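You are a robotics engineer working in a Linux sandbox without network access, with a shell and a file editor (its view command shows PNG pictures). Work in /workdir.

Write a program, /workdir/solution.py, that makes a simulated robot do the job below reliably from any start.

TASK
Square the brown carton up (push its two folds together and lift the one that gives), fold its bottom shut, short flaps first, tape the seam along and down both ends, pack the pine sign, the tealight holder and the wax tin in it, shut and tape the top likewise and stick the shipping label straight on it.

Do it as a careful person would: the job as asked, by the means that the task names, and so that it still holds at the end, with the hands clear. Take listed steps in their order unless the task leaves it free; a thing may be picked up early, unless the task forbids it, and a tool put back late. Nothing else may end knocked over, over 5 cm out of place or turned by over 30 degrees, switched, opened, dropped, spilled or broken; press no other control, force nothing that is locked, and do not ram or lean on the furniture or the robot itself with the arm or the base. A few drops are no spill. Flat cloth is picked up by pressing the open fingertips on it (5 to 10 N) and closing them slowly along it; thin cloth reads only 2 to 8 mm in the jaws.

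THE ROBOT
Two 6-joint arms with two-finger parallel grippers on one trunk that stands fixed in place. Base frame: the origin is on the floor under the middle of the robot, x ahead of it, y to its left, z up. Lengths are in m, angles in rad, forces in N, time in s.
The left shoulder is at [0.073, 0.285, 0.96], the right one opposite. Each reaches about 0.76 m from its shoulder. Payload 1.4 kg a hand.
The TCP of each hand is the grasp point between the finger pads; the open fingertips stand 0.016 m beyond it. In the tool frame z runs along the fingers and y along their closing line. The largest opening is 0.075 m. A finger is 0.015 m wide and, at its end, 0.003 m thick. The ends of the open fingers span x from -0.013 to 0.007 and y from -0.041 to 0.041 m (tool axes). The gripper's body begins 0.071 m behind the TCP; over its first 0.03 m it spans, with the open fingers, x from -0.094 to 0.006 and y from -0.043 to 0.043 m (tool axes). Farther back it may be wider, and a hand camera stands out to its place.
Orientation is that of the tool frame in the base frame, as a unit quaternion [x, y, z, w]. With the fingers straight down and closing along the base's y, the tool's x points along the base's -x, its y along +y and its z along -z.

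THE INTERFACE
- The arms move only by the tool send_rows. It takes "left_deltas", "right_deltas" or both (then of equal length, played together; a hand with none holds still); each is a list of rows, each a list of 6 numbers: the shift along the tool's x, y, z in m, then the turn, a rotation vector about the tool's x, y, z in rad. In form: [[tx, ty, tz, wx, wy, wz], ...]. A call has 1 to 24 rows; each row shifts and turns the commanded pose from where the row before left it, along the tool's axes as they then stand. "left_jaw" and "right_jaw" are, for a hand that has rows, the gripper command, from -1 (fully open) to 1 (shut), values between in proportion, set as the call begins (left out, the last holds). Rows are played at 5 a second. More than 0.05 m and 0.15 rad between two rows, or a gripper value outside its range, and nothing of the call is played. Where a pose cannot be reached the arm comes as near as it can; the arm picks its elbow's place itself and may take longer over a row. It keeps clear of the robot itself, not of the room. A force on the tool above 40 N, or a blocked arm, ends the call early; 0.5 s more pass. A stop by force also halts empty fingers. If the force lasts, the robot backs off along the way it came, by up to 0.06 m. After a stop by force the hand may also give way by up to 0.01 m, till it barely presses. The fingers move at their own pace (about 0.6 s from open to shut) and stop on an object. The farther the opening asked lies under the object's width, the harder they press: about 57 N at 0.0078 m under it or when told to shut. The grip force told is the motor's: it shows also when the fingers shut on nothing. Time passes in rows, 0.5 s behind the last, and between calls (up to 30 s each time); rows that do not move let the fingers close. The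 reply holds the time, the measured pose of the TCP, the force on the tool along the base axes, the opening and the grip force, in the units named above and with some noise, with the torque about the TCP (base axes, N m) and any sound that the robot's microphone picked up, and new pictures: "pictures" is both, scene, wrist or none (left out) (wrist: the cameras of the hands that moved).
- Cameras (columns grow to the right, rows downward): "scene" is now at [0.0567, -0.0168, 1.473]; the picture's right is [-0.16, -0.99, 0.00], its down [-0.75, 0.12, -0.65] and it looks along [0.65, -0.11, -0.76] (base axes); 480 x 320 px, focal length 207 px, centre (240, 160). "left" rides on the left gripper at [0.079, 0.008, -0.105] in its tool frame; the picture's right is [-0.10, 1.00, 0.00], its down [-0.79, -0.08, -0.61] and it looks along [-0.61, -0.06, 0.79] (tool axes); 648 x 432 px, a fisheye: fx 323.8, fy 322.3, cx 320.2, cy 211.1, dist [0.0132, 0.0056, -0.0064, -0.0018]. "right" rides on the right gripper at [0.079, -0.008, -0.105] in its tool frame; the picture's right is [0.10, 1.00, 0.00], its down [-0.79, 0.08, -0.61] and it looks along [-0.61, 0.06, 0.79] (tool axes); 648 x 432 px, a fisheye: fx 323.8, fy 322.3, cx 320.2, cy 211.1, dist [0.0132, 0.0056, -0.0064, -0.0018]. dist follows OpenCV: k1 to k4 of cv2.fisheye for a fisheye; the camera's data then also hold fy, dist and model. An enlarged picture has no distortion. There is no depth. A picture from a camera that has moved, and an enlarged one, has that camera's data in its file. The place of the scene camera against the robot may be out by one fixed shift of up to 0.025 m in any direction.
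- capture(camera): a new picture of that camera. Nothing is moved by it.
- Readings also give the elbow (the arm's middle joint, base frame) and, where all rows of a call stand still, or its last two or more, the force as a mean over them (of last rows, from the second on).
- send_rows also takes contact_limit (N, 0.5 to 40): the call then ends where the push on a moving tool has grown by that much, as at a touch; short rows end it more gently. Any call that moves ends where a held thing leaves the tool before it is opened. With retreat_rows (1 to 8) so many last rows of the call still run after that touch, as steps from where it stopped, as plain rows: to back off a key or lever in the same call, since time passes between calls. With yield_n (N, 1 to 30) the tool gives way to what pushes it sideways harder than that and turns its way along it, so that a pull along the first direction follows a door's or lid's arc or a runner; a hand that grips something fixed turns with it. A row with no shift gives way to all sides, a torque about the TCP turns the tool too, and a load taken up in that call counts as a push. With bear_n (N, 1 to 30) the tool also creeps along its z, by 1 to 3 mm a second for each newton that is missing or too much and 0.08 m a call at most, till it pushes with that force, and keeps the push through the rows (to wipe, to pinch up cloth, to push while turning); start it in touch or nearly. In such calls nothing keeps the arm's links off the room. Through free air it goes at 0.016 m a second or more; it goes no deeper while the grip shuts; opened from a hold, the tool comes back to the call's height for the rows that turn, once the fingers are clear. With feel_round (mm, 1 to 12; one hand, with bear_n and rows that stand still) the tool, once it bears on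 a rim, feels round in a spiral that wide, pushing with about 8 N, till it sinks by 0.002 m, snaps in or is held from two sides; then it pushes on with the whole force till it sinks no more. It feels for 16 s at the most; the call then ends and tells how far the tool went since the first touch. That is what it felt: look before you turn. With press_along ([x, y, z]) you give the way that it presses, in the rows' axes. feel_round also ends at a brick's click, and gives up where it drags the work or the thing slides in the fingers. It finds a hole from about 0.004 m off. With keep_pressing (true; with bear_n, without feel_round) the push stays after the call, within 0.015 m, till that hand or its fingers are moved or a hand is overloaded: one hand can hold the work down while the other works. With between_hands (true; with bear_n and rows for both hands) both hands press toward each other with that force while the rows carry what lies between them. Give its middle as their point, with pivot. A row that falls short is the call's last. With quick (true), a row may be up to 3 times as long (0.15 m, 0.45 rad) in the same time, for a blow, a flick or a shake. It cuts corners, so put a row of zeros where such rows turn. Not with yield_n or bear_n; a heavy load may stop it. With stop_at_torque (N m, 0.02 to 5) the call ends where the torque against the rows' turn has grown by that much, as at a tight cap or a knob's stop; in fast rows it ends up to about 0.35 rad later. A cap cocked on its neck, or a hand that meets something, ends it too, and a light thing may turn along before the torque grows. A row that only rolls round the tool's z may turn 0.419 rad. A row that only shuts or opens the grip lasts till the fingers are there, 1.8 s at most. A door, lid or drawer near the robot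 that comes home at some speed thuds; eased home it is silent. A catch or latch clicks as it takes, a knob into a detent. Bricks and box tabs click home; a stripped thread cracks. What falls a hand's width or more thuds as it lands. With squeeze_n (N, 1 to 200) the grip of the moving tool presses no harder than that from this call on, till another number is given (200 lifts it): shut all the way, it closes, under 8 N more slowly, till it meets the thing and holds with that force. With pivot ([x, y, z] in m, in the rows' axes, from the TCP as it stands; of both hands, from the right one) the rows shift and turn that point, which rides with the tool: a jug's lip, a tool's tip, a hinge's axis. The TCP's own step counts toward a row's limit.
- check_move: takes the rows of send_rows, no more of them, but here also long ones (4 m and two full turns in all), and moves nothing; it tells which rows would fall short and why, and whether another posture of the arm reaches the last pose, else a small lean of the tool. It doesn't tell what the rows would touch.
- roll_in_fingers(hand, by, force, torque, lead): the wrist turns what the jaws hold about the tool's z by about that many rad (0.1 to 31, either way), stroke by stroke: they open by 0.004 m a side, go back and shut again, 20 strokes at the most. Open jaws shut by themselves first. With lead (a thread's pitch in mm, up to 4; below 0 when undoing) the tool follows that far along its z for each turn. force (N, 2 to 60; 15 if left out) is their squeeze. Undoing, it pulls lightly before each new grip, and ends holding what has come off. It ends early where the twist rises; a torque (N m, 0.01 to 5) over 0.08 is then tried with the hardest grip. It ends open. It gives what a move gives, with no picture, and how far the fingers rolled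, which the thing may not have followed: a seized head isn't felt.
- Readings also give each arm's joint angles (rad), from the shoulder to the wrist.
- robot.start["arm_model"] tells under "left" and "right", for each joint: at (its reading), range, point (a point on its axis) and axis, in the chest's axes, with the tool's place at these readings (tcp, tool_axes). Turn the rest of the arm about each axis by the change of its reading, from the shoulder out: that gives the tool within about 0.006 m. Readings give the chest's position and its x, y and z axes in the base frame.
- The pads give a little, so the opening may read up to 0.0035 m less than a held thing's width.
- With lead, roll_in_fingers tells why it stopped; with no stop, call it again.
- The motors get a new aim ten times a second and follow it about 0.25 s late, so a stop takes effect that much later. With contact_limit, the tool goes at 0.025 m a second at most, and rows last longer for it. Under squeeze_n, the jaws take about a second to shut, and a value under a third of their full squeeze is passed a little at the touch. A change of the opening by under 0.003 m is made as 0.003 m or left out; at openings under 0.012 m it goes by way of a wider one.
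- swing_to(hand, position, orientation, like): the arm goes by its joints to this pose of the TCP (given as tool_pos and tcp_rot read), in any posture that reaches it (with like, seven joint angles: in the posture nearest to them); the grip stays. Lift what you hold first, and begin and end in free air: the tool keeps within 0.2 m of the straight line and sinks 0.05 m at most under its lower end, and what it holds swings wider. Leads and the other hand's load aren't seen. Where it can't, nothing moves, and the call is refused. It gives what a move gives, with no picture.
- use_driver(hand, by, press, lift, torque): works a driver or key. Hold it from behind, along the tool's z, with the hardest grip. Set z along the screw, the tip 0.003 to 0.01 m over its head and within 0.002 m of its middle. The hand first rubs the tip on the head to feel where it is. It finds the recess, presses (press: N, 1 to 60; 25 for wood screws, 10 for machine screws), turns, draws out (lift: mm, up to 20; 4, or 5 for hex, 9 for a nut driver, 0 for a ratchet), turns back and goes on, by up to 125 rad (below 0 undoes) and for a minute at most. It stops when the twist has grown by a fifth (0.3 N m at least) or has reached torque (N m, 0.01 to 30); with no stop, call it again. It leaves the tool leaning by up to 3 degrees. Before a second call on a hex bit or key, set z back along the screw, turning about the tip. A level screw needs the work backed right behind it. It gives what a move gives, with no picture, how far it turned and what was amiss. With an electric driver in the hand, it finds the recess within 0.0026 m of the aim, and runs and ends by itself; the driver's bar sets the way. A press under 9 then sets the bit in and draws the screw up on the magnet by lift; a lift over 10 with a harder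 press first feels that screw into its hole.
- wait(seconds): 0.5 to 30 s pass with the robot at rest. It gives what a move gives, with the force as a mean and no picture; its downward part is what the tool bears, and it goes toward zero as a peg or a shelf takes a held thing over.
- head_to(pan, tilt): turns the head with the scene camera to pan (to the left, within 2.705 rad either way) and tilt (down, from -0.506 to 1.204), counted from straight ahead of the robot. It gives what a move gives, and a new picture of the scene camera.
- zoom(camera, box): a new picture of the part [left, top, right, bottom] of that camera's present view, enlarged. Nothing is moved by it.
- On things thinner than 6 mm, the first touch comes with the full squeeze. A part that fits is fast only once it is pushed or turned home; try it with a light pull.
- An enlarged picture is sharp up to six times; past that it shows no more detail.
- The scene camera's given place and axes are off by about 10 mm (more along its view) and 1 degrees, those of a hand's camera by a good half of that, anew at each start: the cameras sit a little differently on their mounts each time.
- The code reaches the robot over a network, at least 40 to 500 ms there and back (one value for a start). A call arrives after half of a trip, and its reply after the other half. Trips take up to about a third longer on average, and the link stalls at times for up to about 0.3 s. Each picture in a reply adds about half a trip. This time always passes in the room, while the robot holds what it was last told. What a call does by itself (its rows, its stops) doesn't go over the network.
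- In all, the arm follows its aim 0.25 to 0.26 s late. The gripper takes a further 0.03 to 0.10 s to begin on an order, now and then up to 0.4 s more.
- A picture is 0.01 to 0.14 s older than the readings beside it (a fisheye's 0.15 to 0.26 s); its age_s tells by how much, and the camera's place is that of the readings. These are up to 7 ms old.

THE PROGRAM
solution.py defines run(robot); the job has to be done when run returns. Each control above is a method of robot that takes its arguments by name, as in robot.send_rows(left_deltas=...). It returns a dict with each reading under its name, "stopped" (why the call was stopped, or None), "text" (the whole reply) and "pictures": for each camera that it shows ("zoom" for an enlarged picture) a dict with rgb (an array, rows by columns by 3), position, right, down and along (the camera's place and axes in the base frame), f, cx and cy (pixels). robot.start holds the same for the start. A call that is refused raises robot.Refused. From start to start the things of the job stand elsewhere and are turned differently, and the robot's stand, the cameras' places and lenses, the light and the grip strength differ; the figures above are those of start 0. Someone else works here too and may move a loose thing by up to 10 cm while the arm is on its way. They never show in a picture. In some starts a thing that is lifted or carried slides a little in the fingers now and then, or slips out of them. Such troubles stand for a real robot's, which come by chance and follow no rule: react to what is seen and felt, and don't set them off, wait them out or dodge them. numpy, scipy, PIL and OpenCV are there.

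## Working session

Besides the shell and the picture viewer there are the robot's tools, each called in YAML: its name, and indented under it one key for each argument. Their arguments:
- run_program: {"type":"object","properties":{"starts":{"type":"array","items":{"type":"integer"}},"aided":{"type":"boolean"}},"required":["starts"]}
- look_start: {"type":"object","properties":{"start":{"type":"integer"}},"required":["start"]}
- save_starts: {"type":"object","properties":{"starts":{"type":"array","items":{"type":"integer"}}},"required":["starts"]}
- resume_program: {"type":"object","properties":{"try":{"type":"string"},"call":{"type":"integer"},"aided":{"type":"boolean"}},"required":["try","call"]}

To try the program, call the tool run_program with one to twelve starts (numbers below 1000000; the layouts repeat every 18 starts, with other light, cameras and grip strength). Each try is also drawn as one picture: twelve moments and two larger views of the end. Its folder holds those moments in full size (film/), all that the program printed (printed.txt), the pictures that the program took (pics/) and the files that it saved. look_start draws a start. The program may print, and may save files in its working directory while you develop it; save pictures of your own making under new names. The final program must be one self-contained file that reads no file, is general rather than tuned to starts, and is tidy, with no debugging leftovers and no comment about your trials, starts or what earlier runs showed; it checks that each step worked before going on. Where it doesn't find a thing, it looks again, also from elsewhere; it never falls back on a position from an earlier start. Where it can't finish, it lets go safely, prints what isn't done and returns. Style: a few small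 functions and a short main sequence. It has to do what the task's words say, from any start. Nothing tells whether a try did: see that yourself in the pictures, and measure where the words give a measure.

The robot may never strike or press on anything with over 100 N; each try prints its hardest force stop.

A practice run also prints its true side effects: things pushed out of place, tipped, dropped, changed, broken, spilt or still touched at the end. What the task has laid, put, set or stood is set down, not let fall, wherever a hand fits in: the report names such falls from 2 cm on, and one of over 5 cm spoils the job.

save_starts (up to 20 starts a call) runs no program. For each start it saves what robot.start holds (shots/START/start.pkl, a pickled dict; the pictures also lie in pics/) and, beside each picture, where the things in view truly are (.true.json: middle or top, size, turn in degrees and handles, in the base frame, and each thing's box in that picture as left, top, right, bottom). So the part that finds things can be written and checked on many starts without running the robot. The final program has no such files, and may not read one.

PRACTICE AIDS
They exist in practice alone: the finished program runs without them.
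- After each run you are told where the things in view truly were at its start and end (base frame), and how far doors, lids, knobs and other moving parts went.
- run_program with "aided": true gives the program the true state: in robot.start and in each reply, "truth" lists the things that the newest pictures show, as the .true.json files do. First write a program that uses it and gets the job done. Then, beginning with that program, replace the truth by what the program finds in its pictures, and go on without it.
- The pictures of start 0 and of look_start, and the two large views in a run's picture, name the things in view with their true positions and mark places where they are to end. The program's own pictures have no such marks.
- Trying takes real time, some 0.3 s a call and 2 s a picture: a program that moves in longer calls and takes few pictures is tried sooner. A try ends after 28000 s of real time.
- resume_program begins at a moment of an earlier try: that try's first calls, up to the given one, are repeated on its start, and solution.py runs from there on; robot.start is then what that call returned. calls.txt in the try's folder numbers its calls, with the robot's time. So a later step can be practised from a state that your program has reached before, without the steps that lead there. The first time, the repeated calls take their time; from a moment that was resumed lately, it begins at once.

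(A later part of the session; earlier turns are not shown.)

```bash
cd /workdir && cat src/c_things.py src/e_square.py src/y_flow.py dev/m1.py
```

```text
# ---------------------------------------------------------------- the things

LYING, BOTTOM_UP, LYING_TAPED, UPRIGHT = range(4)
NEAR, FAR, LEFT_END, RIGHT_END = range(4)
HALF_LENGTH, HALF_WIDTH, LONG_HINGE, SHORT_HINGE, FLAP = 0.105, 0.075, 0.051, 0.047, 0.075
CARD, FLAT = 0.0035, 2
OPEN, SHUT = (0, 0, 0, 0), (90, 90, 90, 90)


class Carton(namedtuple('Carton', 'foot yaw turns skew flaps taped', defaults=(90, OPEN, False))):
    """foot: the middle of the side it rests on. turns: how often it has been tipped away from the robot.
    skew: the angle between its walls. flaps: how far the four flaps that point up are folded in; taped: whether for good."""

    @property
    def axes(self):
        return yawed(self.yaw)

    @property
    def across(self):
        return self.axes[:, 0]

    @property
    def along(self):
        return self.axes[:, 1]

    @property
    def middle(self):
        if self.turns == LYING:
            return self.foot + HALF_WIDTH * (sin(self.skew) * UP - cos(self.skew) * self.along) + CARD * UP
        return self.foot + {BOTTOM_UP: LONG_HINGE + FLAP, LYING_TAPED: HALF_WIDTH + CARD, UPRIGHT: 0.054}[self.turns] * UP

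    @property
    def top(self):
        return self.middle + 0.053 * UP

    def fold(self, skew):
        """Where the fold that gives is, with the lying carton opened to skew."""
        return self.foot - (HALF_LENGTH + 0.15 * cos(skew)) * self.along + (0.15 * sin(skew) + CARD) * UP

    def faces(self):
        """Walls and flaps, each as a corner and two sides."""
        axis, along, side = (self.axes @ turn(LEFT, 90 * self.turns)).T
        slant = sin(self.skew) * side - cos(self.skew) * along
        end = sin(self.skew) * along + cos(self.skew) * side
        sign = -1 if self.turns == UPRIGHT else 1
        walls = [(-sign * HALF_WIDTH * slant, 2 * HALF_LENGTH * along, -sign * side, LONG_HINGE),
                 (sign * HALF_WIDTH * slant, 2 * HALF_LENGTH * along, sign * side, LONG_HINGE),
                 (HALF_LENGTH * along, 2 * HALF_WIDTH * slant, end, SHORT_HINGE),
                 (-HALF_LENGTH * along, 2 * HALF_WIDTH * slant, -end, SHORT_HINGE)]
        bottom = self.flaps if self.turns == BOTTOM_UP else OPEN if self.turns == LYING else SHUT
        top = self.flaps if self.turns == UPRIGHT else OPEN
        faces = []
        for (middle, run, out, hinge), *angles in zip(walls, bottom, top):
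            corner = self.middle + middle + 0.003 * out - run / 2
            faces.append((corner - hinge * axis, run, 2 * hinge * axis))
            faces += [(corner + k * hinge * axis + 0.015 * run, 0.97 * run, FLAP * (k * cos(a) * axis - sin(a) * out))
                      for k, a in zip((-1, 1), angles)]
        return np.array(faces)

    def corners(self):
        faces = self.faces()
        return np.vstack([faces[:, 0] + a * faces[:, 1] + b * faces[:, 2] for a in (0, 0.5, 1) for b in (0, 1)])

    def block(self):
        corners = self.corners() @ self.axes
        return Block(self.axes @ (corners.max(0) + corners.min(0)) / 2, self.axes, np.ptp(corners, axis=0) / 2)


ROLLER = 0.012
ROLL = np.array([-0.109, 0.059, 0])
GUN_BALLS = [(x, 0.0335, 0, 0.016) for x in np.linspace(-0.165, -0.282, 5)] + [(-0.025, 0.018, 0, 0.026), (-0.06, 0.03, 0, 0.028)]
GUN_BALLS = np.array(GUN_BALLS + [(*(ROLL + 0.028 * yawed(a)[0]), 0.03) for a in range(0, 360, 60)])


class Gun(namedtuple('Gun', 'roller axes')):
    """The tape gun. Its x runs from the handle to the roller, its y toward the roll's side."""

    def block(self):
        return Block(self.roller + self.axes @ [-0.1415, 0.0505, 0], self.axes, np.array([0.154, 0.063, 0.029]))


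class Hold(namedtuple('Hold', 'at axes')):
    """The gun's roller and axes in the tool's axes."""

    def pose(self, gun, force=ZERO):
        return Pose(gun.roller, gun.axes @ self.axes.T, force, self.at)

    def gun(self, tcp, axes):
        return Gun(tcp + axes @ self.at, axes @ self.axes)

    def load(self):
        held = np.column_stack([self.at + GUN_BALLS[:, :3] @ self.axes.T, GUN_BALLS[:, 3]])
        return held, 4.5, self.at + self.axes @ [-0.125, 0.045, 0]


def handle_hold(side, slant, behind):
    """A hold on the handle, with the hand's camera toward the roller (side -1) or away from it (side 1)."""
    z, y = np.array([cos(slant), 0, -sin(slant)]), side * LEFT
    axes = np.array([np.cross(y, z), y, z])
    return Hold(-axes @ ([-behind, 0.0335, 0] + 0.002 * z), axes)


GOODS = {'pine sign': (0.14, 0.05, 0.019), 'tealight holder': (0.052, 0.052, 0.04), 'wax tin': (0.056, 0.056, 0.028)}
LABEL = (0.114, 0.076, 0.0002)

# ---------------------------------------------------------------- squaring up


def aimed(box, ahead=0, aside=0, spin=0):
    """Fingers down, then pointed ahead and to the left by so many degrees."""
    return box.axes @ turn(AHEAD, aside) @ turn(LEFT, -ahead) @ down(spin)


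def approach(arms, look, poses, **how):
    """Bring hands to their poses before a thing, and follow it if it has been moved meanwhile."""
    thing = look()
    for limit in (0.015, 0.02, 0.025, 0.025):
        goals = poses(thing)
        arms.travel(**goals, **how)
        thing = look()
        if all(norm(pose.point - goals[hand].point) < limit for hand, pose in poses(thing).items()):
            return thing
    raise Trouble('it does not stay in its place')


def board_gaps(arms, box):
    corners = box.corners() * [1, 1, 0] + (TABLE + 0.007) * UP
    return [arms.things[name].gap(corners).min() for name in ('black board', 'red board', 'leaflet')]


def fold_room(arms, box):
    """How much room the flat carton has, and the hands on the table beside its folds."""
    beside = box.foot + np.outer([HALF_LENGTH + 0.03, -0.295], box.along) + 0.007 * UP
    gaps = [arms.things[name].gap(beside).min() for name in ('black board', 'red board')]
    hand = Pose(beside[0] - 0.017 * box.along - 0.012 * box.across, aimed(box, 0, -22))
    return min(0.015, *gaps, *board_gaps(arms, box), arms.room(['carton'], left=[hand]) + 0.01)


def lay_out(arms, eyes):
    """Drag the flat carton to the nearest place where both folds are free and in easy reach."""
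    def hands(box, height=0.0, force=0.0):
        axes = {hand: aimed(box, np.interp(box.foot[0], [0.33, 0.45], [3, 18]), -15 * SIDE[hand]) for hand in SIDE}
        return {hand: Pose(box.foot + ahead * box.across + s * box.along + (0.008 + height) * UP, axes[hand], -force * UP)
                for hand, s in (('left', 0.05), ('right', -0.2))}

    def at(x, y):
        return box._replace(foot=on_table([x, y]), yaw=0)

    box = eyes.box
    goal = at(*best(lambda *place: fold_room(arms, at(*place)) - 0.02 * norm(at(*place).foot - eyes.site),
                    eyes.site[0] + np.arange(-0.01, 0.05, 0.01), np.arange(-0.1, 0.15, 0.005)))
    ahead = max(0, 0.335 - min(box.foot[0], goal.foot[0]))
    for _ in range(4):
        if abs(box.foot[0] - goal.foot[0]) < 0.03 and abs(box.yaw) < 9 and fold_room(arms, box) > fold_room(arms, goal) - 0.008:
            return
        box = approach(arms, eyes.carton_place, lambda box: hands(box, 0.035), opening=0)
        arms.move(step=0.012, rest=1, **in_step(hands(box), hands(box, 0, 8), hands(goal, 0, 8)))
        for _ in range(2):
            for hand in SIDE:
                arms.trim(hand, AHEAD, LEFT)
            arms.move(rest=1, **hands(goal, 0, 8))
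        arms.move(step=0.015, **in_step(hands(goal, 0, 2), hands(goal, 0.05)))
        box = eyes.carton(foot=goal.foot, yaw=0)


def push_folds(arms, eyes, slant):
    """Push the two folds together and lift the one that gives, till the carton leans the other way.
    Lying flat, it opens only when pushed just between its layers: one right finger rests on the table,
    and the hand's slant sets the edge of the other at that height."""
    def hands(box, skew, force=0.0, lean=22, out=0.0, height=0.0, press=0.0):
        box = box._replace(foot=box.foot - 0.012 * box.across)
        fixed, gives = box.foot + HALF_LENGTH * box.along + CARD * UP, box.fold(skew)
        way, ahead = unit(gives - fixed), np.interp(skew, [20, 70], [0, 12])
        return dict(left=Pose(fixed + out * box.along + (level['left'] + height) * UP, aimed(box, ahead, -lean),
                              force * way * [1, 1, 0.3] - press * UP, TIP - 0.003 * LEFT),
                    right=Pose(gives - out * box.along + (level['right'] + height) * UP, aimed(box, ahead, slant),
                               -force * way - press * UP, TIP + 0.0065 * LEFT))

    def push(*stages, rest=2):
        arms.move(step=0.006, rest=rest, **in_step(*(hands(box, *stage) for stage in stages)))
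        return norm(arms.where('left') - arms.where('right'))

    def release(skew, lean):
        arms.move(step=0.012, **in_step(*(hands(box, a, 0, lean) for a in np.linspace(skew, start, 5)), hands(box, start, 0, lean, 0.025, 0.05)))

    flat = eyes.box.skew < 15
    start, slant, level = (FLAT, slant, dict(left=0, right=0)) if flat else (eyes.box.skew, 10, dict(left=0, right=-0.02))
    box = approach(arms, eyes.carton_place, lambda box: hands(box, start, 0, 22, 0.013, 0.03), opening=dict(left=0, right=0.007))
    push((start, 0, 22, 0.013, -0.007), rest=1)
    level = {hand: level[hand] - 0.007 - arms.lag(hand)[2] * (flat or hand == 'left') for hand in SIDE}  # DEV print('level', level, arms.gap('right'))
    span = push((start, 0, 22, 0.013, 0, 2.5 * flat), (start, 0, 22, -0.003, 0, 2.5 * flat), (start, 5, 22, -0.003, 0, 2.5 * flat))
    for skew, force, least, most in ((FLAT, 9, -1, 0.012), (9, 12, -1, 0.012), (11, 17, -1, 0.012), (13, 20, -1, 0.012), (28, 19, 0.004, 0.03), (45, 13, 0.006, 1)) if flat else ((start, 8, -1, 1), (max(45, start), 11, -1, 1)):
        span, before = push((skew, force)), span  # DEV log(arms, 'span %d %d %.1f %.1f %s %s' % (skew, force, 1000 * span, 1000 * (before - span), fmt(1000 * arms.lag('left')), fmt(1000 * arms.lag('right'))))
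        if not least < before - span < most:
            push((skew, 6))
            return release(skew, 22)
    box = eyes.carton(skew=45)
    push((60, 8))
    box = box._replace(foot=box.foot + min(0, -0.09 - box.foot[1]) * box.along)
    push((62, 6))
    box = eyes.carton(foot=box.foot + arms.lag('right') * [0, -1, 0], skew=62)
    level['left'] = arms.where('left')[2] - TABLE - CARD
    push((65, 6), (78, 5, 28), (90, 4, 35), (100, 4, 42), (110, 4, 50), (124, 4, 55), rest=15)
    start = 60
    release(124, 45)
    eyes.foresee(skew=75)


def at_fold(hand, box, style, out=0.0, height=0.0, force=0.0):
    """The shut fingers at the lying carton's lower fold; style: how far they point ahead and inward."""
    outward, axes = SIDE[hand] * box.along, aimed(box, style[0], -SIDE[hand] * style[1])
    return Pose(box.foot + (HALF_LENGTH + CARD + out) * outward + (0.006 + height) * UP, axes, -force * outward)


def press_over(arms, eyes):
    """Lean the carton over as far as its folds go, from where it springs back to square.
    The right fingers sit astride the upper fold and bear down on it, so that the carton does not slide."""
    def astride(box, skew, force=0.0, rest=90):
        slant, moment = np.interp(skew, [60, 139], [40, 20]), 0.55 * np.clip((skew - rest) / 48, 0, 1)
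        push = (moment / 0.15 + force * cos(skew)) / sin(skew) * box.along - force * UP
        point = box.fold(skew) + (0.04 * sin(skew + slant) - CARD) / sin(skew) * box.along + CARD * UP
        return Pose(point, aimed(box, 8, slant), push if force else ZERO, TIP + 0.02 * LEFT)

    def stop(box, *how):
        return at_fold('left', box, (10, 48), *how)

    box = approach(arms, eyes.carton_place, lambda box: dict(left=stop(box, 0.02, 0.02), right=astride(box, box.skew).back(0.055)), opening=dict(left=0, right=0.04))
    arms.move(step=0.007, rest=1, left=stop(box, 0.002), right=astride(box, box.skew).back(-0.002))
    arms.move(step=0.007, **in_step(*(dict(left=stop(box, 0, 0, 1), right=astride(box, skew, 6, box.skew)) for skew in np.linspace(box.skew, 105, 4))))
    arms.move(step=0.015, left=[stop(box, 0.05, 0.02), stop(box, 0.11, 0.05)])
    arms.move(step=0.007, rest=10, right=[astride(box, skew, 6, box.skew) for skew in (115, 127, 139)])
    arms.move(step=0.01, right=[astride(box, skew, 5) for skew in (125, 112, 104)] + [astride(box, 96), astride(box, 92).back(0.07)])
    eyes.foresee(skew=90)


def square_up(arms, eyes):
    for slant in (38, 33, 43, 38, 28, 48, 35, 41, 38):
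        skew = eyes.carton().skew
        if abs(skew - 90) < 4:
            return
        if skew < 15:
            lay_out(arms, eyes)
        if skew < 55:
            push_folds(arms, eyes, slant)
        else:
            press_over(arms, eyes)
    raise Trouble('the carton is not square')




# ---------------------------------------------------------------- the job


def look_round(arms, eyes):
    arms.park()
    eyes.survey()
    eyes.gauge_arms()
    eyes.take_stock()
    eyes.site = choose_site(arms, eyes.box)
    eyes.gun_places = dict(home=eyes.lying_gun, stand=gun_stand(arms))
    for name in GOODS:
        eyes.good(name)


def ease_bottom(arms, eyes):
    ease_short_flaps(arms, eyes, eyes.site, (-45, -6))


STEPS = [('finding the things', look_round),
         ('laying the tape gun aside', move_gun, 'stand'),
         ('squaring the carton up', square_up),
         ('standing it bottom up', turn_to, BOTTOM_UP),
         ('easing the short bottom flaps', ease_bottom),
         ('folding the short bottom flaps', fold_short_flaps),
         ('shutting and taping the bottom', seal),
         ('turning the carton upright', turn_to, UPRIGHT),
         ('opening it wide', open_up),
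         *((f'packing the {name}', pack, name) for name in GOODS),
         ('folding the short top flaps', fold_short_flaps),
         ('shutting and taping the top', seal),
         ('putting the tape gun back', move_gun, 'home'),
         ('sticking the label on', stick_label)]
TRIES = 4


def let_go(arms, eyes):
    """Ease off, put back what is carried and take both hands out of the way."""
    for hand, arm in arms.arm.items():
        arm.bias = ZERO
        if arm.origin is None or arms.gap(hand) < 0.01:
            arm.take()
    pinching = {hand: 0.03 for hand, arm in arms.arm.items() if arm.origin is None and arm.opening < 0.0005 < arms.gap(hand)}
    with contextlib.suppress(Trouble):
        arms.move(rest=3, opening=pinching, **{hand: Pose(arms.where(hand, TIP), arms.reading(hand)[1]) for hand in SIDE})
    for hand, arm in arms.arm.items():
        for _ in range(4):
            with contextlib.suppress(Trouble):
                arms.withdraw(hand)
            if arms.things['carton'].gap(arms.where(hand)) > 0.02:
                break
        if arm.origin is not None:
            arms.move(step=0.015, **{hand: arms.aim(hand).moved(0.06 * UP)})
            arms.set_down(hand, arm.origin, 0.075)
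    arms.park()


def attempt(arms, eyes, title, step, *what):
    """Do a step; after trouble, let go, look at everything anew and try it again. Tells whether it is done."""
    for count in range(TRIES):
        try:
            if count:
                let_go(arms, eyes)
                eyes.take_stock()
            step(arms, eyes, *what)
            return True
        except (Trouble, arms.robot.Refused) as trouble:
            print(f'Trouble {title}: {trouble}')  # DEV troubled(arms, eyes, title, trouble)
    return False
TRACE=set(); SHOW='zoom'; TRIES=2
def touches(arms,eyes):
    b=eyes.box._replace(yaw=0)
    for h in SIDE:
        r=[]
        for ahead,aside in ((8,0),(10,-45*SIDE[h]),(40,0)):
            p=Pose(b.foot+(0.05*AHEAD+0.05*LEFT if h=='left' else 0.05*AHEAD-0.2*LEFT),aimed(b,ahead,aside))
            arms.travel(opening=0,**{h:p.moved(0.04*UP)}); arms.move(step=0.006,rest=3,**{h:[p.moved(0.008*UP),p.moved(0.004*UP).pushing(-5*UP)]})
            tcp,R=arms.reading(h); r.append(round(1000*(min((tcp+R@[x,y,0.016])[2] for x in (-0.007,0.001) for y in (-0.003,0.003))-TABLE),1)); arms.move(**{h:p.moved(0.04*UP)})
        say('touch',h,*r); arms.park(h)
def main(arms,eyes):
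    steps(arms,eyes,0); touches(arms,eyes); steps(arms,eyes,7)
```

```bash
cd /workdir && cat src/f_turn.py src/g_flaps.py
```

```text
# ---------------------------------------------------------------- moving and tipping the carton


def leaning(hand, box, tilt, toward, spin=0):
    """Fingers at the hand's end of the carton: tilted from level toward ahead (0) or down (90), and spun about their length."""
    inward, lean = -SIDE[hand] * box.along, cos(toward) * box.across - sin(toward) * UP
    return frame(cos(tilt) * inward + sin(tilt) * lean, lean) @ yawed(spin)


def touching(point, normal, axes, force=0.0):
    """The leading edge of the fingertips on a surface, pressing on it."""
    return Pose(point, axes, -force * normal, np.array([np.interp(normal @ axes[:, 0], [-0.1, 0.1], [0.005, -0.011]), 0, 0.015]))


def on_end(hand, box, point, style, out=0.0, force=0.0):
    """The open jaws astride the end wall's edge: one finger's pad on that wall, across from a point in the carton's middle plane."""
    outward, pad = SIDE[hand] * box.along, np.array([-0.003, -0.0375 * sin(style[2]), 0.016])
    return Pose(point + (HALF_LENGTH + CARD + out) * outward, leaning(hand, box, *style), -force * outward, pad)


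def shift(arms, eyes, foot, yaw):
    """Take the carton between the hands and bring it to a place: a lying one by its lower folds, else by its end walls."""
    def hand_at(hand, box, style, out=0.0, force=0.0, lift=0.0):
        if lying:
            return at_fold(hand, box, style, out, 0.006 + out / 2, force)
        return on_end(hand, box, box.middle + (lift + 0.022) * UP, style, out, force)

    def hands(box, *how):
        return {hand: hand_at(hand, box, styles[hand], *how) for hand in SIDE}

    def room(hand, style):
        return min(0.012, arms.room(['carton'], opening, **{hand: [hand_at(hand, b, style, out) for b in (box, goal) for out in (0, 0.05)]}))

    box, goal = eyes.box, eyes.box._replace(foot=foot, yaw=yaw)
    lying = box.turns in (LYING, LYING_TAPED)
    opening, squeeze, choices = (0, 5, ((10, 0, -12, -24), (45, 38))) if lying else (0.075, 7, ((30, 38), (70, 85, 58), (90, -90)))
    styles = {hand: best(lambda *style: room(hand, style), *choices) for hand in SIDE}  # DEV print(styles, [round(float(room(h, styles[h])), 3) for h in SIDE])
    box = approach(arms, eyes.carton_place, lambda box: hands(box, 0.04), opening=opening)
    arms.move(step=0.01, rest=1, **hands(box, 0.012))
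    for hand in SIDE:
        arms.trim(hand, box.across, UP)
    arms.move(step=0.007, rest=1, **in_step(hands(box, -0.003), hands(box, 0, squeeze)))
    way = [box._replace(foot=box.foot + k * (foot - box.foot), yaw=box.yaw + k * (yaw - box.yaw)) for k in (0, 0.33, 0.67, 1)]
    arms.move(step=0.012, rest=1, **in_step(*(hands(b, 0, squeeze, 0.012) for b in way)))
    for hand in SIDE:
        arms.trim(hand, goal.across)
    arms.move(step=0.006, rest=1, **hands(goal, 0, squeeze, -0.002))
    arms.move(step=0.012, **in_step(hands(goal), hands(goal, 0.02), hands(goal, 0.05, 0, 0.015)))
    eyes.foresee(foot=foot, yaw=yaw)


def slide(arms, eyes, foot, yaw):
    """Bring the carton to a place, unless it is there."""
    for _ in range(4):
        box = eyes.carton()
        if norm(box.foot - foot) < 0.025 and abs(box.yaw - yaw) < 6:
            return
        shift(arms, eyes, foot, yaw)
    raise Trouble('the carton does not stay where it is brought')


def on_upper_flap(box, site, style, angle, lift=0.0):
    """The left hand on the lying carton's upper flap, as the carton rises by angle on its far edge and comes to the site."""
    aside, tilt, flip = style
    k, beyond = np.interp(angle, [25, 72], [0, 1]), LONG_HINGE + (CARD if box.taped else FLAP)
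    axes = yawed((1 - k) * box.yaw)
    pivot = (1 - k) * (box.foot + beyond * box.across) + k * (site - (HALF_WIDTH + CARD) * AHEAD)
    edge = pivot + axes @ turn(LEFT, angle) @ [-LONG_HINGE - FLAP - beyond, aside, 2 * HALF_WIDTH + 1.5 * CARD] + lift * UP
    inward, along, normal = (axes @ turn(LEFT, np.interp(angle, [0, 25, 72, 90], [38, 38, 90, 95]))).T
    fingers = sin(tilt) * inward - cos(tilt) * along
    return Pose(edge + 0.028 * inward, frame(fingers, flip * np.cross(normal, fingers)))


def rising_style(arms, box, site):
    """The best way to stand the carton up from where it lies, and the room that it leaves."""
    def room(style):
        way = [on_upper_flap(box, site, style, angle, 0.01) for angle in (0, 25, 50, 72, 90)]
        return min(0.02, arms.room(['carton'], 0.05, left=[way[0].back(0.06).moved(0.01 * UP), *way]))

    style = max(((*style, flip) for style in ((0.035, 40), (0.05, 40), (0.025, 30)) for flip in (1, -1)), key=room)
    return style, room(style)


def lying_site(arms, eyes, box):
    """The nearest place where the lying carton leaves the left hand room at its open end."""
    def at(x, y, yaw):
        return box._replace(foot=on_table([x, y]), yaw=yaw)

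    def merit(*place):
        black, red, leaflet = board_gaps(arms, at(*place))
        room = min(0.012, black + 0.005, red, leaflet + 0.004, rising_style(arms, at(*place), eyes.site)[1] - 0.008)
        return room - 0.02 * norm(at(*place).foot - box.foot) - 0.00005 * abs(place[2] - box.yaw)

    return at(*best(merit, eyes.site[0] + np.arange(-0.02, 0.07, 0.02), eyes.site[1] + np.arange(-0.12, 0.01, 0.03), (0, -10, -20)))


def stand_up(arms, eyes):
    """Hook the lying carton's upper flap, pinch it as the carton rises on its far edge, and stand it on that end."""
    def pinch(box, *how):
        return on_upper_flap(box, eyes.site, style, *how)

    arms.park('right')
    style = rising_style(arms, eyes.carton(), eyes.site)[0]  # DEV print(rising_style(arms, eyes.box, eyes.site))
    box = approach(arms, eyes.carton_place, lambda box: dict(left=pinch(box, 0, 0.02).back(0.06)), opening=0.075)
    arms.move(step=0.012, left=[pinch(box, 0, 0.02), pinch(box, 0, 0.007)])
    arms.grip(left=0.026)
    arms.move(step=0.012, left=[pinch(box, angle) for angle in (8, 16, 22)])
    arms.move(rest=3, opening=0, left=pinch(box, 25))
    expect(0.0005 < arms.gap('left') < 0.008, 'the flap is not between the fingers')
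    stood = Carton(eyes.site, 0, box.turns + 1)
    eyes.or_else = [box, stood]
    arms.move(step=0.015, rest=1, left=[pinch(box, *how) for how in ((35, 0.01), (47, 0.02), (60, 0.02), (72, 0.025))])
    arms.trim('left')
    arms.move(step=0.008, rest=1, left=[pinch(box, *how) for how in ((78, 0.012), (84, 0.003), (90, -0.005))])
    arms.grip(left=0.04)
    arms.move(step=0.02, left=[pinch(box, 90, lift) for lift in (0.02, 0.07)])
    eyes.foresee(**stood._asdict())


def lay_down(arms, eyes, foot):
    """Lift the taped carton by its ends, turn it onto its far side and set it down."""
    def hand_at(hand, box, style, k, lift=0.0, out=0.0, force=0.0):
        start, end = box.middle - 0.04 * box.across + 0.015 * UP, foot + 0.015 * AHEAD + (HALF_WIDTH + CARD + 0.04) * UP
        return on_end(hand, box, start + k * (end - start) + lift * UP, np.add(style, [0, 62 * k, 0]), out, force)

    def hands(box, *how):
        return {hand: hand_at(hand, box, styles[hand], *how) for hand in SIDE}

    def room(hand, style):
        way = [hand_at(hand, box, style, *how) for how in ((0, 0, 0.04), (0, 0), (0.5, 0.05), (1, 0.03), (1, -0.005), (1, 0, 0.04))]
        return min(0.012, arms.room(['carton'], 0.075, **{hand: way}))

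    box = eyes.carton()
    styles = {hand: best(lambda *style: room(hand, style), (26, 32), (35, 45, 25), (90, -90)) for hand in SIDE}  # DEV print(styles, [round(float(room(h, styles[h])), 3) for h in SIDE])
    box = approach(arms, eyes.carton_place, lambda box: hands(box, 0, 0, 0.045), opening=0.075)
    arms.move(step=0.01, rest=1, **hands(box, 0, 0, 0.012))
    for hand in SIDE:
        arms.trim(hand, box.across, UP)
    arms.move(step=0.006, rest=2, **in_step(hands(box, 0, 0, -0.004), hands(box, 0, 0, 0, 9)))
    eyes.or_else = [box, box._replace(foot=foot, turns=LYING_TAPED)]
    arms.move(step=0.008, **in_step(*(hands(box, k, lift, 0, 9) for k, lift in ((0.1, 0.025), (0.3, 0.05), (0.55, 0.062), (0.8, 0.06), (1, 0.045)))))
    arms.move(step=0.005, rest=1, **hands(box, 1, -0.008, 0, 6))
    arms.move(step=0.012, **in_step(hands(box, 1), hands(box, 1, 0.005, 0.05)))
    eyes.foresee(foot=foot, turns=LYING_TAPED)


def turn_to(arms, eyes, turns):
    for _ in range(8):
        box = eyes.carton()
        if box.turns == turns:
            return
        if box.turns == LYING and abs(box.skew - 90) > 6:
            square_up(arms, eyes)
        elif box.turns == BOTTOM_UP:
            place = lying_site(arms, eyes, box._replace(turns=LYING_TAPED, yaw=0))
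            slide(arms, eyes, on_table([eyes.site[0], place.foot[1]]), 0)
            lay_down(arms, eyes, place.foot)
        else:
            place = lying_site(arms, eyes, box)
            if rising_style(arms, box, eyes.site)[1] < min(0.008, rising_style(arms, place, eyes.site)[1] - 0.008):
                shift(arms, eyes, place.foot, place.yaw)
            else:
                stand_up(arms, eyes)
    raise Trouble('the carton does not turn over')


def choose_site(arms, box):
    """Where the carton is to stand: in easy reach, clear of the leaflet, and with room for the right hand."""
    def merit(x, y):
        black, red, leaflet = np.min([board_gaps(arms, Carton(on_table([x, y]), yaw, UPRIGHT)) for yaw in (0, TAPING_YAW)], 0)
        return min(black, 0.02) + 2 * min(leaflet, 0.03) + 0.1 * min(red, 0.15) - 0.2 * abs(y - 0.03) - 0.1 * abs(x - 0.38)

    nearest = max(0.32, box.corners()[:, 0].min() + 0.085)
    return on_table(best(merit, nearest + np.arange(0, 0.07, 0.01), np.arange(-0.08, 0.12, 0.01)))


# ---------------------------------------------------------------- the flaps

TAPING_YAW = -27


def on_flap(box, flap, angle, reach, out=0.0):
    """A point on a flap's outer face with the flap folded in by angle, the way to its free edge, and its normal."""
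    side = 1 if flap in (NEAR, RIGHT_END) else -1
    if flap in (NEAR, FAR):
        inward, hinge = side * box.across, LONG_HINGE * UP - side * HALF_WIDTH * box.across
    else:
        inward, hinge = side * yawed(box.skew - 90) @ box.along, SHORT_HINGE * UP - side * HALF_LENGTH * box.along
    edgeward, normal = cos(angle) * UP + sin(angle) * inward, sin(angle) * UP - cos(angle) * inward
    return box.middle + hinge - CARD / 2 * inward + reach * edgeward + (0.002 + out) * normal, edgeward, normal


def ease_short_flaps(arms, eyes, foot, bends):
    """Pinch both short flaps, bring the carton to a place by them, square, and bend their stiff creases outward:
    pushed in unbent, they would fold the carton flat again."""
    def pinch(hand, box, angle, height=0.0):
        point, edgeward, normal = on_flap(box, LEFT_END if hand == 'left' else RIGHT_END, angle, 0.047, -0.002)
        across = SIDE[hand] * np.cross(normal, edgeward)
        edgeward = cos(max(angle, 0)) * edgeward + sin(max(angle, 0)) * normal
        return Pose(point + height * edgeward, frame(sin(ahead) * across - cos(ahead) * edgeward, -across))

    def hands(box, angle=None, height=0.0):
        return {hand: pinch(hand, box, box.flaps[flap] if angle is None else angle, height) for hand, flap in (('left', LEFT_END), ('right', RIGHT_END))}

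    ahead = np.interp(max(eyes.carton().foot[0], foot[0]), [0.33, 0.45], [18, 35])
    box = approach(arms, eyes.carton_place, lambda box: hands(box, None, 0.055), opening=0.05)
    arms.reach(**hands(box))
    arms.grip(left=0, right=0)
    expect(all(0.0005 < arms.gap(hand) < 0.008 for hand in SIDE), 'a short flap is not between the fingers')
    way = [box._replace(foot=box.foot + k * (foot - box.foot), yaw=(1 - k) * box.yaw, skew=box.skew + k * (90 - box.skew)) for k in (0.33, 0.67, 1)]
    arms.move(step=0.012, **in_step(*map(hands, way)))
    arms.move(step=0.006, rest=2, **in_step(*(hands(way[-1], angle, -0.004) for angle in np.linspace(0, bends[0], 5))))
    arms.move(step=0.008, rest=1, **in_step(*(hands(way[-1], angle) for angle in np.linspace(*bends, 5))))
    arms.grip(left=0.03, right=0.03)
    arms.move(step=0.015, **hands(way[-1], bends[1], 0.06))
    eyes.foresee(foot=foot, yaw=0, skew=90, flaps=(*box.flaps[:2], min(bends[1], 0), min(bends[1], 0)))


def fold_short_flaps(arms, eyes):
    """Bend both short flaps right down into the carton, so that they stay down when let go.
    At first the fingers are spread, which keeps the end walls square."""
    def finger(hand, box, angle, force=0.0, out=0.0):
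        point, _, normal = on_flap(box, LEFT_END if hand == 'left' else RIGHT_END, angle, np.interp(angle, [90, 150], [0.055, 0.045]), out)
        tilt = np.interp(angle, [0, 25, 45, 90, 135, 150, 180], [22, 28, 36, 50, 58, 64, 89])
        return touching(point, normal, leaning(hand, box._replace(yaw=box.yaw + box.skew - 90), tilt, 90), force)

    def hands(box, *how):
        return {hand: finger(hand, box, *how) for hand in SIDE}

    for _ in range(3):
        box = eyes.carton()
        if min(box.flaps[LEFT_END], box.flaps[RIGHT_END]) > 88:
            return
        start = min(box.flaps[LEFT_END], box.flaps[RIGHT_END], 45)
        box = approach(arms, eyes.carton_place, lambda box: hands(box, start, 0, 0.025), opening=0.06)
        arms.reach(**hands(box, start, 0, 0.004))
        box = box._replace(yaw=box.yaw + (box.skew - 90) / 2, skew=90)
        arms.move(step=0.03, **in_step(*(hands(box, a, force) for a, force in zip(np.linspace(start + 15, 65, 3), (2.5, 5, 4)))))
        arms.move(step=0.01, opening=0, **in_step(*(hands(box, a, 3) for a in range(75, 151, 15))))
        for hand in SIDE:
            arms.move(step=0.01, rest=2, **{hand: [finger(hand, box, a, 4) for a in (165, 178)]})
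            arms.move(step=0.012, **{hand: [finger(hand, box, a, 3) for a in (165, 150)]})
        arms.move(step=0.015, **in_step(*(hands(box, a) for a in (135, 120, 105, 90, 75)), hands(box, 45, 0, 0.035)))
        eyes.foresee(yaw=box.yaw, skew=90, flaps=(0, 0, 97, 97))
    raise Trouble('the short flaps do not stay down')


def on_seam(hand, box, along, across, force=0.0, height=0.0, toward=90):
    point = box.top + along * box.along + across * box.across + height * UP
    return Pose(point, leaning(hand, box, 45, toward), -force * UP, np.array([0.003, 0, 0.016]))


def tow(arms, eyes, yaw):
    """Pinch the standing carton's far flap and slide the carton to its site by it. Gives the hand's pose by the flap's angle."""
    def pinch(box, angle, force=ZERO, lift=0.0):
        point = on_flap(box, FAR, angle, 0.058 + lift, -0.002)[0] - 0.045 * box.along
        return Pose(point, turn(box.along, -angle) @ leaning('right', box, tilt, 90), force, ZERO)

    tilt = np.interp(max(eyes.box.foot[0], eyes.site[0]), [0.37, 0.45], [42, 28])
    held = box = approach(arms, eyes.carton_place, lambda box: dict(right=pinch(box, box.flaps[FAR], lift=0.045)), opening=0.05)
    arms.reach(right=pinch(box, box.flaps[FAR]))
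    arms.grip(right=0)
    expect(0.0005 < arms.gap('right') < 0.008, 'the far flap is not between the fingers')
    for _ in range(4):
        held = held._replace(foot=held.foot + eyes.site - box.foot, yaw=held.yaw + yaw - box.yaw)
        arms.move(step=0.012, rest=1, right=pinch(held, held.flaps[FAR], -2 * UP))
        box = eyes.carton(foot=eyes.site, yaw=yaw)
        if norm(box.foot - eyes.site) < 0.012 and abs(box.yaw - yaw) < 3:
            return functools.partial(pinch, held)
    raise Trouble('the carton does not follow the hand')


def fold_long_flaps(arms, eyes):
    """Fold the near flap while the right hand steadies the carton by the far one, then that; the right hand keeps both shut."""
    def finger(hand, box, angle, force=0.0, out=0.0, reach=0.062, height=0.0):
        point, _, normal = on_flap(box, NEAR if hand == 'left' else FAR, angle, reach, out + 0.004 * cos(angle) ** 2)
        along, toward = (np.interp(angle, [30, 75], [0, 0.02]), 45 + angle / 4) if hand == 'left' else (-0.04, 85)
        return Pose(point + along * box.along + height * UP, leaning(hand, box, 42, toward), -force * normal, np.array([0, 0, 0.016]))

    def fold(hand, flap, stages):
        for angle, force in stages:
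            steady = dict(right=pinch(25, -4 * UP - force * cos(angle) * box.across)) if hand == 'left' else {}
            arms.move(step=0.008, rest=1, **{hand: finger(hand, box, angle, force)}, **steady)
            arms.trim(hand, on_flap(box, flap, angle, 0)[1])

    pinch = tow(arms, eyes, TAPING_YAW)
    arms.travel(left=finger('left', eyes.box, 0, 0, 0.025, height=0.04), opening=0)
    arms.move(step=0.008, right=[pinch(angle, -5 * UP) for angle in (15, 30, 45)])
    arms.move(step=0.008, rest=1, left=finger('left', eyes.box, 0, 0, 0.02), right=pinch(25, -4 * UP))
    box = eyes.carton(flaps=(eyes.box.flaps[NEAR], 25, 90, 90))
    arms.move(step=0.008, rest=1, left=finger('left', box, 0))
    arms.trim('left', UP, box.along)
    fold('left', NEAR, ((15, 5), (30, 8), (45, 7), (60, 6), (75, 5), (90, 8)))
    arms.move(step=0.01, right=[pinch(55, -2 * UP), pinch(40)])
    arms.move(rest=2, opening=0.045, right=pinch(30))
    arms.move(step=0.015, right=pinch(25, lift=0.05))
    box = eyes.carton(flaps=(90, 25, 90, 90))
    arms.move(step=0.012, opening=0, right=[finger('right', box, 25, 0, *how) for how in ((0.02, 0.105), (0.02, 0.08), (0.012,))])
    fold('right', FAR, ((45, 4), (60, 5), (75, 6), (90, 8)))
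    arms.move(step=0.008, rest=1, left=on_seam('left', box, 0.025, -0.018, 10, toward=68), right=on_seam('right', box, -0.04, 0.012, 10))
    for along, force, opening in ((-0.05, 10, 0), (-0.062, 12, 0.046), (-0.075, 15, 0.046)):
        arms.trim('right', box.across, box.along)
        arms.move(step=0.006, rest=1, opening=opening, right=on_seam('right', box, along, 0.012 * (opening == 0), force))
    arms.withdraw('left', by=0.08)
    expect(min(eyes.carton(flaps=SHUT).flaps[:2]) > 80, 'the long flaps are not shut')
```

```bash
cd /workdir && cat src/h_tape.py src/i_pack.py src/j_label.py
```

```text
# ---------------------------------------------------------------- the tape gun

CARRY_HOLD = handle_hold(1, 75, 0.215)
WORK_HOLD = handle_hold(-1, 75, 0.195)


def pick_gun(arms, eyes, hold):
    arms.arm['left'].take()
    gun = approach(arms, eyes.gun, lambda gun: dict(left=hold.pose(gun).back(0.07)), opening=0.06)
    arms.move(step=0.015, rest=1, left=hold.pose(gun))
    arms.grip(left=0)
    expect(0.012 < arms.gap('left') < 0.035, 'the handle is not between the fingers')
    arms.arm['left'].take(*hold.load(), hold.pose(gun))
    arms.things.pop('gun')
    arms.move(step=0.012, left=hold.pose(gun).moved(0.03 * UP))


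def put_gun(arms, eyes, hold, gun):
    arms.set_down('left', hold.pose(gun), 0.06)
    eyes.foresee_gun(gun)


def move_gun(arms, eyes, to):
    """Lay the gun at one of its places on its board."""
    place = eyes.gun_places[to]
    for _ in range(3):
        gun = eyes.gun()
        if norm(gun.block().middle - place.block().middle) < 0.025 and gun.axes[:, 0] @ place.axes[:, 0] > cos(12):
            return
        pick_gun(arms, eyes, CARRY_HOLD)
        put_gun(arms, eyes, CARRY_HOLD, place)
        arms.park('left')
    raise Trouble('the tape gun is not in its place')


def gun_stand(arms):
    """Where the gun waits between jobs: across the free end of its board, so that both holds reach it."""
    board, feeder = arms.things['black board'], arms.things['feeder']

    def lying(yaw, ahead, aside):
        return lying_gun([*(board.middle + board.axes @ [ahead, aside, 0])[:2], yaw])

    def room(*place):
        gun = lying(*place)
        poses = [hold.pose(gun).back(by) for hold in (CARRY_HOLD, WORK_HOLD) for by in (0, 0.08)]
        body = gun.roller + GUN_BALLS[:, :3] @ gun.axes.T
        return min(0.022, arms.room(['gun', 'black board'], 0.06, left=poses), (feeder.gap(body) - GUN_BALLS[:, 3]).min() - 0.004)

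    return lying(*best(room, (-80, -90, -70, -100), (-0.085, -0.065, -0.045), (0.09, 0.065, 0.04, 0.01)))


def roller_at(box, hold, along, height, lean, push=0.0, press=0.0):
    """The gun upright in the seam's plane, its handle leaning toward the left end."""
    nose, way = -cos(lean) * UP - sin(lean) * box.along, cos(lean) * box.along - sin(lean) * UP
    gun = Gun(box.top + along * box.along + height * UP, np.column_stack([nose, -way, np.cross(way, nose)]))
    return hold.pose(gun, push * box.along - press * UP)


def sight_gun(arms, eyes, hold):
    """Measure how the gun really sits in the hand."""
    tcp, axes = arms.reading('left')
    gun = eyes.held_gun(hold.gun(tcp, axes))
    hold = Hold(axes.T @ (gun.roller - tcp), axes.T @ gun.axes)
    arms.arm['left'].take(*hold.load(), arms.arm['left'].origin)
    return hold


def tack(arms, box, hold):
    """A short strip across the middle of the seam keeps the flaps shut while the right hand makes way."""
    arms.move(step=0.012, rest=2, left=roller_at(box, hold, 0, 0.028, 25))
    arms.trim('left')
    arms.move(step=0.005, rest=1, left=[roller_at(box, hold, 0, 0.008, 25), roller_at(box, hold, 0, ROLLER, 25, 0, 6)])
    arms.move(step=0.01, rest=1, left=roller_at(box, hold, 0.06, ROLLER, 25, 0, 6))
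    arms.move(step=0.012, left=[roller_at(box, hold, s, z, 25) for s, z in ((0.06, ROLLER), (0.06, 0.08), (0.08, 0.12))])


def steady(box, across, force=0.0, height=0.0):
    """The right fingertips on the shut flaps: beside the seam with the hand leaning out of the gun's way, or on the seam."""
    along, bearing, pitch = (np.interp(across, [0, 0.055], ends) for ends in ([-0.06, -0.04], [50, 40], [46, 35]))
    axes = frame(box.axes @ [-cos(pitch) * sin(bearing), cos(pitch) * cos(bearing), -sin(pitch)], UP)
    return Pose(box.top + along * box.along + across * box.across + height * UP, axes, -force * UP, np.array([-0.011, 0, 0.015]))


def run_strip(arms, eyes, hold):
    """One strip up the right end, along the seam and down the left end, cut off on the blade.
    Tells whether the tape was heard to unroll on both ends."""
    box, end, tail = eyes.box, HALF_LENGTH + CARD + ROLLER, 0.055

    def roll(*places, step=0.006, rest=1, trim=()):
        arms.heard.clear()
        arms.move(step=step, rest=rest, left=[roller_at(box, hold, *place) for place in places])
        arms.trim('left', box.across, *trim)
        return arms.heard.copy()

    def take_hold(push):
        roll((-end - 0.012, -tail + 0.003, 6), (-end - 0.002, -tail + 0.004, 6), trim=[UP])
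        roll((-end, -tail + 0.005, 6, push), rest=2)
        if 'rip' in roll((-end, -0.022, 6, 5)):
            return True
        roll((-end - 0.012, -0.025, 6))

    roll((-end - 0.025, 0.05, 8), (-end - 0.025, -tail + 0.003, 6), step=0.025, trim=(UP, box.along))
    expect(any(take_hold(push) for push in (6, 7.5, 9)), 'the tape does not take hold')
    early = roll((-end, -0.002, 7, 5), trim=[UP])
    early |= roll((-end, 0.004, 8, 3), (-end + 0.002, ROLLER, 10, 1), trim=[UP])
    early |= roll((-end + 0.012, ROLLER + 0.003, 14), (-end + 0.024, ROLLER + 0.002, 18), trim=[box.along])
    arms.arm['left'].bias = arms.arm['left'].bias * [1, 1, 0]
    for along, lean in ((-0.085, 20), (-0.03, 31), (0.03, 42), (0.085, 50)):
        early |= roll((along, ROLLER, lean, 0, 7), step=0.01, trim=[box.along])
    arms.move(step=0.012, right=[steady(box, 0.055), steady(box, 0.055, 0, 0.035), steady(box, 0, 0, 0.035)])
    box = eyes.carton()
    arms.reach(right=steady(box, 0, 0, 0.015))
    arms.move(step=0.008, right=[steady(box, 0), steady(box, 0, 14)])
    early |= roll((end - 0.02, ROLLER, 54, 0, 5), (end - 0.012, ROLLER, 58), trim=[box.along])
    early |= roll((end - 0.002, ROLLER / 2, 61), (end, -0.008, 63), (end, -0.02, 63), trim=[UP])
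    early |= roll((end, -0.022, 63, -5), (end, -0.037, 63, -6), trim=[UP])
    late = roll((end, -tail, 63, -6), trim=[UP])
    down_the_end = 'rip' in late and arms.lag('left')[2] > -0.02
    roll((end, -tail, 28, -4), step=0.008)
    roll((0.16, -0.03, 25), (0.17, 0.06, 20), step=0.012)
    return down_the_end and 'snap' not in early


def seal(arms, eyes):
    """Fold the long flaps shut and tape them."""
    if eyes.carton().taped:
        slide(arms, eyes, eyes.site, TAPING_YAW)
        arms.park()
    else:
        fold_long_flaps(arms, eyes)
    pick_gun(arms, eyes, WORK_HOLD)
    arms.move(left=arms.aim('left').moved(0.08 * UP))
    box = eyes.carton()
    arms.travel(left=roller_at(box, WORK_HOLD, 0.03, 0.05, 25))
    hold = sight_gun(arms, eyes, WORK_HOLD)
    if not box.taped:
        tack(arms, box, hold)
        arms.withdraw('right')
        expect(min(eyes.carton().flaps[:2]) > 68, 'the tack does not hold')
        box = eyes.carton(skew=90, flaps=SHUT, taped=True)
    expect(abs(box.yaw - TAPING_YAW) < 12, 'the carton has turned')
    arms.travel(right=steady(box, 0.055, 0, 0.03), opening=0)
    arms.move(step=0.008, rest=1, right=[steady(box, 0.055), steady(box, 0.055, 14)])
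    arms.move(rest=2, left=roller_at(box, hold, -0.06, 0.05, 15))
    hold = sight_gun(arms, eyes, hold)
    whole = run_strip(arms, eyes, hold)  # DEV print('STRIP', whole); whole = True
    arms.withdraw('right')
    put_gun(arms, eyes, hold, eyes.gun_places['stand'])
    arms.park()  # DEV eyes.carton(); ends(arms, eyes)
    expect(whole, 'the strip is not whole')


# ---------------------------------------------------------------- packing

Stowage = namedtuple('Stowage', 'grip spins across tilt level')
STOWAGE = {'pine sign': Stowage(0.005, (0, 180), 0.032, 16, 0.008),
           'tealight holder': Stowage(0.02, (0, 90, 180, 270), -0.03, -15, 0.006),
           'wax tin': Stowage(0.009, range(0, 360, 15), 0.032, 14, 0.027)}


def packing_place(arms, eyes):
    """As near to the right shoulder as the goods' board allows."""
    def at(y):
        return Carton(on_table([eyes.site[0], y]), 0, UPRIGHT)

    return at(*best(lambda y: min(board_gaps(arms, at(y))[1], 0.03) - 0.2 * abs(y + 0.08), np.arange(-0.08, 0.04, 0.01))).foot


def pick_good(arms, eyes, name):
    """Take it by its sides, from above."""
    def grasp(good, spin, ahead, aside):
        axes = good.axes @ yawed(spin) @ turn(LEFT, -ahead) @ turn(AHEAD, aside) @ down()
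        return Pose(good.middle + (STOWAGE[name].grip + 0.03 * sin(abs(aside)) - good.half[2]) * UP, axes)

    def merit(good, spin, ahead, aside):
        pose = grasp(good, spin, ahead, aside)
        tips = pose.point + np.outer([-0.04, 0.04], pose.axes[:, 1])
        beside = min([0.015] + [arms.things[other].gap(tips).min() for other in GOODS if other in arms.things and other != name])
        return min(0.01, joints('right', [pose, pose.back(0.06)])[1].min() / 6) + beside / 3 - 0.0002 * abs(ahead) - 0.0001 * abs(aside)

    def best_grasp(good):
        return grasp(good, *best(lambda *style: merit(good, *style), STOWAGE[name].spins, (0, -7, 7, -14, 14), (0, -7, 7, -14, 14, -21, 21)))

    arms.arm['right'].take()
    good = approach(arms, lambda: eyes.good(name), lambda good: dict(right=best_grasp(good).back(0.06)), opening=0.075)
    pose, (length, width, height) = best_grasp(good), GOODS[name]
    arms.move(step=0.01, rest=1, right=pose)
    expect(arms.lag('right')[2] > -0.009, f'the fingers have come down on the {name}')
    arms.grip(right=0)
    expect(abs(arms.gap('right') - width) < 0.007, f'the {name} is not between the fingers')
    arms.arm['right'].take([(x, 0, 0.006, 0.028) for x in np.linspace(-0.5, 0.5, 3) * (length - width)], 0.6, ZERO, pose)
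    arms.things.pop(name)
    arms.move(step=0.015, right=pose.back(0.05))


def stow_good(arms, eyes, name):
    """Lower it through the carton's middle, where alone the hand has room, and lean the hand to set it down at one side."""
    def inside(box, k, height, aside=0):
        lowest = plan.level + plan.grip + 0.026 * sin(abs(k * plan.tilt))
        axes = box.axes @ turn(AHEAD, aside) @ turn(LEFT, -k * plan.tilt) @ down(90)
        return Pose(box.foot + k * plan.across * box.across + (lowest + height) * UP, axes)

    def above_carton(box):
        return inside(box, 0, 0.205 - plan.level, *best(lambda aside: min(0.15, joints('right', [inside(box, 0, 0.2, aside)])[1][0]), (0, 4, 8, 12)))

    plan, width = STOWAGE[name], GOODS[name][1]
    box = approach(arms, eyes.carton_place, lambda box: dict(right=above_carton(box)))
    arms.move(step=0.012, rest=1, right=inside(box, 0, 0.125 - plan.level))
    arms.trim('right', AHEAD, LEFT)
    arms.move(step=0.01, rest=1, right=[inside(box, 0.2, 0.07 - plan.level), inside(box, 1, 0.012)])
    arms.trim('right', AHEAD, LEFT)
    arms.move(step=0.005, rest=2, right=inside(box, 1, -0.006))
    expect(arms.lag('right')[2] > -0.022 and abs(arms.gap('right') - width) < 0.007, f'the {name} does not get to the bottom')
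    arms.arm['right'].take()
    arms.grip(right=width + 0.009)
    arms.move(step=0.012, right=[inside(box, 1, 0).back(0.035), inside(box, 0.2, 0.09 - plan.level), inside(box, 0, 0.125 - plan.level), above_carton(box)])



def open_up(arms, eyes):
    """Bring the carton near the goods and splay its short flaps, to make room for the hand."""
    ease_short_flaps(arms, eyes, packing_place(arms, eyes), (-70, -25))
    arms.park()
    for name in GOODS:
        eyes.good(name)


def pack(arms, eyes, name):
    pick_good(arms, eyes, name)
    stow_good(arms, eyes, name)
    arms.park('right')


# ---------------------------------------------------------------- the label

BITE = 0.021


def label_pinch(point, way, pitch):
    """The jaws one above the other at the label's end; way is level and runs along the label."""
    return Pose(point, frame(cos(pitch) * way - sin(pitch) * UP, np.cross(way, UP)))


def label_place(box, side):
    """On one of the long flaps, beside the seam."""
    return box.top + 0.03 * side * box.across


def laying(box, side, angle, lift=0.0):
    """The left hand, with the label's free end at its place and the label rising from there by angle."""
    end = label_place(box, side) - LABEL[0] / 2 * box.along
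    return label_pinch(end + (LABEL[0] - BITE) * (cos(angle) * box.along + sin(angle) * UP) + lift * UP, -box.along, 35)


def laying_side(arms, box):
    """The flap on which the left hand can lay the label, and the room that it has there."""
    def room(side):
        return min(0.015, arms.room(['carton'], 0.012, left=[laying(box, side, *how) for how in ((42, 0.035), (25, 0), (8, 0))]))

    side, = best(room, (-1, 1))
    return side, room(side)


def peel_label(arms, eyes):
    """Pinch the end that hangs over the feeder, and peel the label off backward and up."""
    def pinch(label, ahead=0.0, up=0.0):
        return label_pinch(label.middle + label.axes @ [0.01 + ahead - LABEL[0] / 2, 0, up], label.axes[:, 0], pitch)

    pitch = np.interp(eyes.label().middle[0], [0.41, 0.48], [48, 36])
    label = approach(arms, eyes.label, lambda label: dict(left=pinch(label).back(0.05)), opening=0.04)
    arms.reach(left=pinch(label).back(0.03))
    arms.move(step=0.008, rest=1, left=pinch(label))
    arms.move(step=0.006, rest=3, opening=0, left=pinch(label, 0.008, 0.012))
    arms.move(step=0.008, left=pinch(label, -0.02, 0.04))
    arms.move(step=0.015, left=pinch(label, -0.04, 0.15))
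    arms.arm['left'].take([(k * 0.025, -0.025, 0.07, 0.035) for k in (-1, 1)])


def lay_label(arms, eyes, side):
    """Line the hanging label up with the carton, touch down with its free end and lay it down from there."""
    held = box = approach(arms, eyes.carton_place, lambda box: dict(left=laying(box, side, 42, 0.04)))
    for _ in range(4):
        arms.move(step=0.01, rest=3, left=laying(held, side, 42, 0.025))
        end, yaw = eyes.held_label(*arms.reading('left'))
        off, askew = label_place(box, side) - LABEL[0] / 2 * box.along - end, wrap(box.yaw - 90 - yaw)  # DEV log(arms, 'off %s askew %.1f' % (off, askew))
        if norm(off[:2]) < 0.006 and abs(askew) < 1.5:
            break
        turned = held._replace(yaw=held.yaw + askew)
        held = turned._replace(foot=held.foot + (off + laying(held, side, 90).point - laying(turned, side, 90).point) * [1, 1, 0])
    arms.arm['left'].take()
    arms.move(step=0.006, rest=1, left=laying(held, side, 42, 0.022 + off[2]))
    held = held._replace(foot=held.foot + box.along * (box.along @ (box.foot - held.foot)))
    arms.move(step=0.006, rest=2, left=[laying(held, side, angle) for angle in (30, 18, 8)])


def rub_label(arms, eyes, side):
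    """Hold the label down while the left hand lets go, and stroke it on. The fingers are drawn, which does not drag the carton."""
    def finger(along, force=0.0, height=0.0):
        return on_seam('right', box, along, 0.03 * side, force, height)

    box, pinch = eyes.box, arms.aim('left')
    arms.travel(right=finger(-0.035, 0, 0.025), opening=0)
    arms.move(step=0.008, rest=1, right=[finger(-0.035), finger(-0.035, 8)])
    arms.grip(left=0.012)
    arms.move(step=0.006, left=[pinch.moved(0.03 * box.along + 0.003 * UP), pinch.moved(0.06 * box.along + 0.03 * UP)])
    arms.park('left')
    for opening in (0, 0.048, 0.024):
        arms.move(step=0.012, opening=opening, right=[finger(-0.04), finger(-0.04, 0, 0.02)])
        box = eyes.carton()
        arms.reach(right=finger(0.05, 0, 0.014))
        arms.move(step=0.008, rest=1, right=[finger(0.05), finger(0.05, 8)])
        arms.move(step=0.01, rest=1, right=finger(-0.058, 8))
    arms.withdraw('right')


def stick_label(arms, eyes):
    if laying_side(arms, eyes.carton())[1] < 0.012:
        slide(arms, eyes, eyes.site, -8)
        arms.park()
    side = laying_side(arms, eyes.box)[0]
    peel_label(arms, eyes)
    lay_label(arms, eyes, side)
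    rub_label(arms, eyes, side)
    arms.park()
    expect(abs(eyes.stuck_label(label_place(eyes.carton(), side))) < 8, 'the label is not straight')
```

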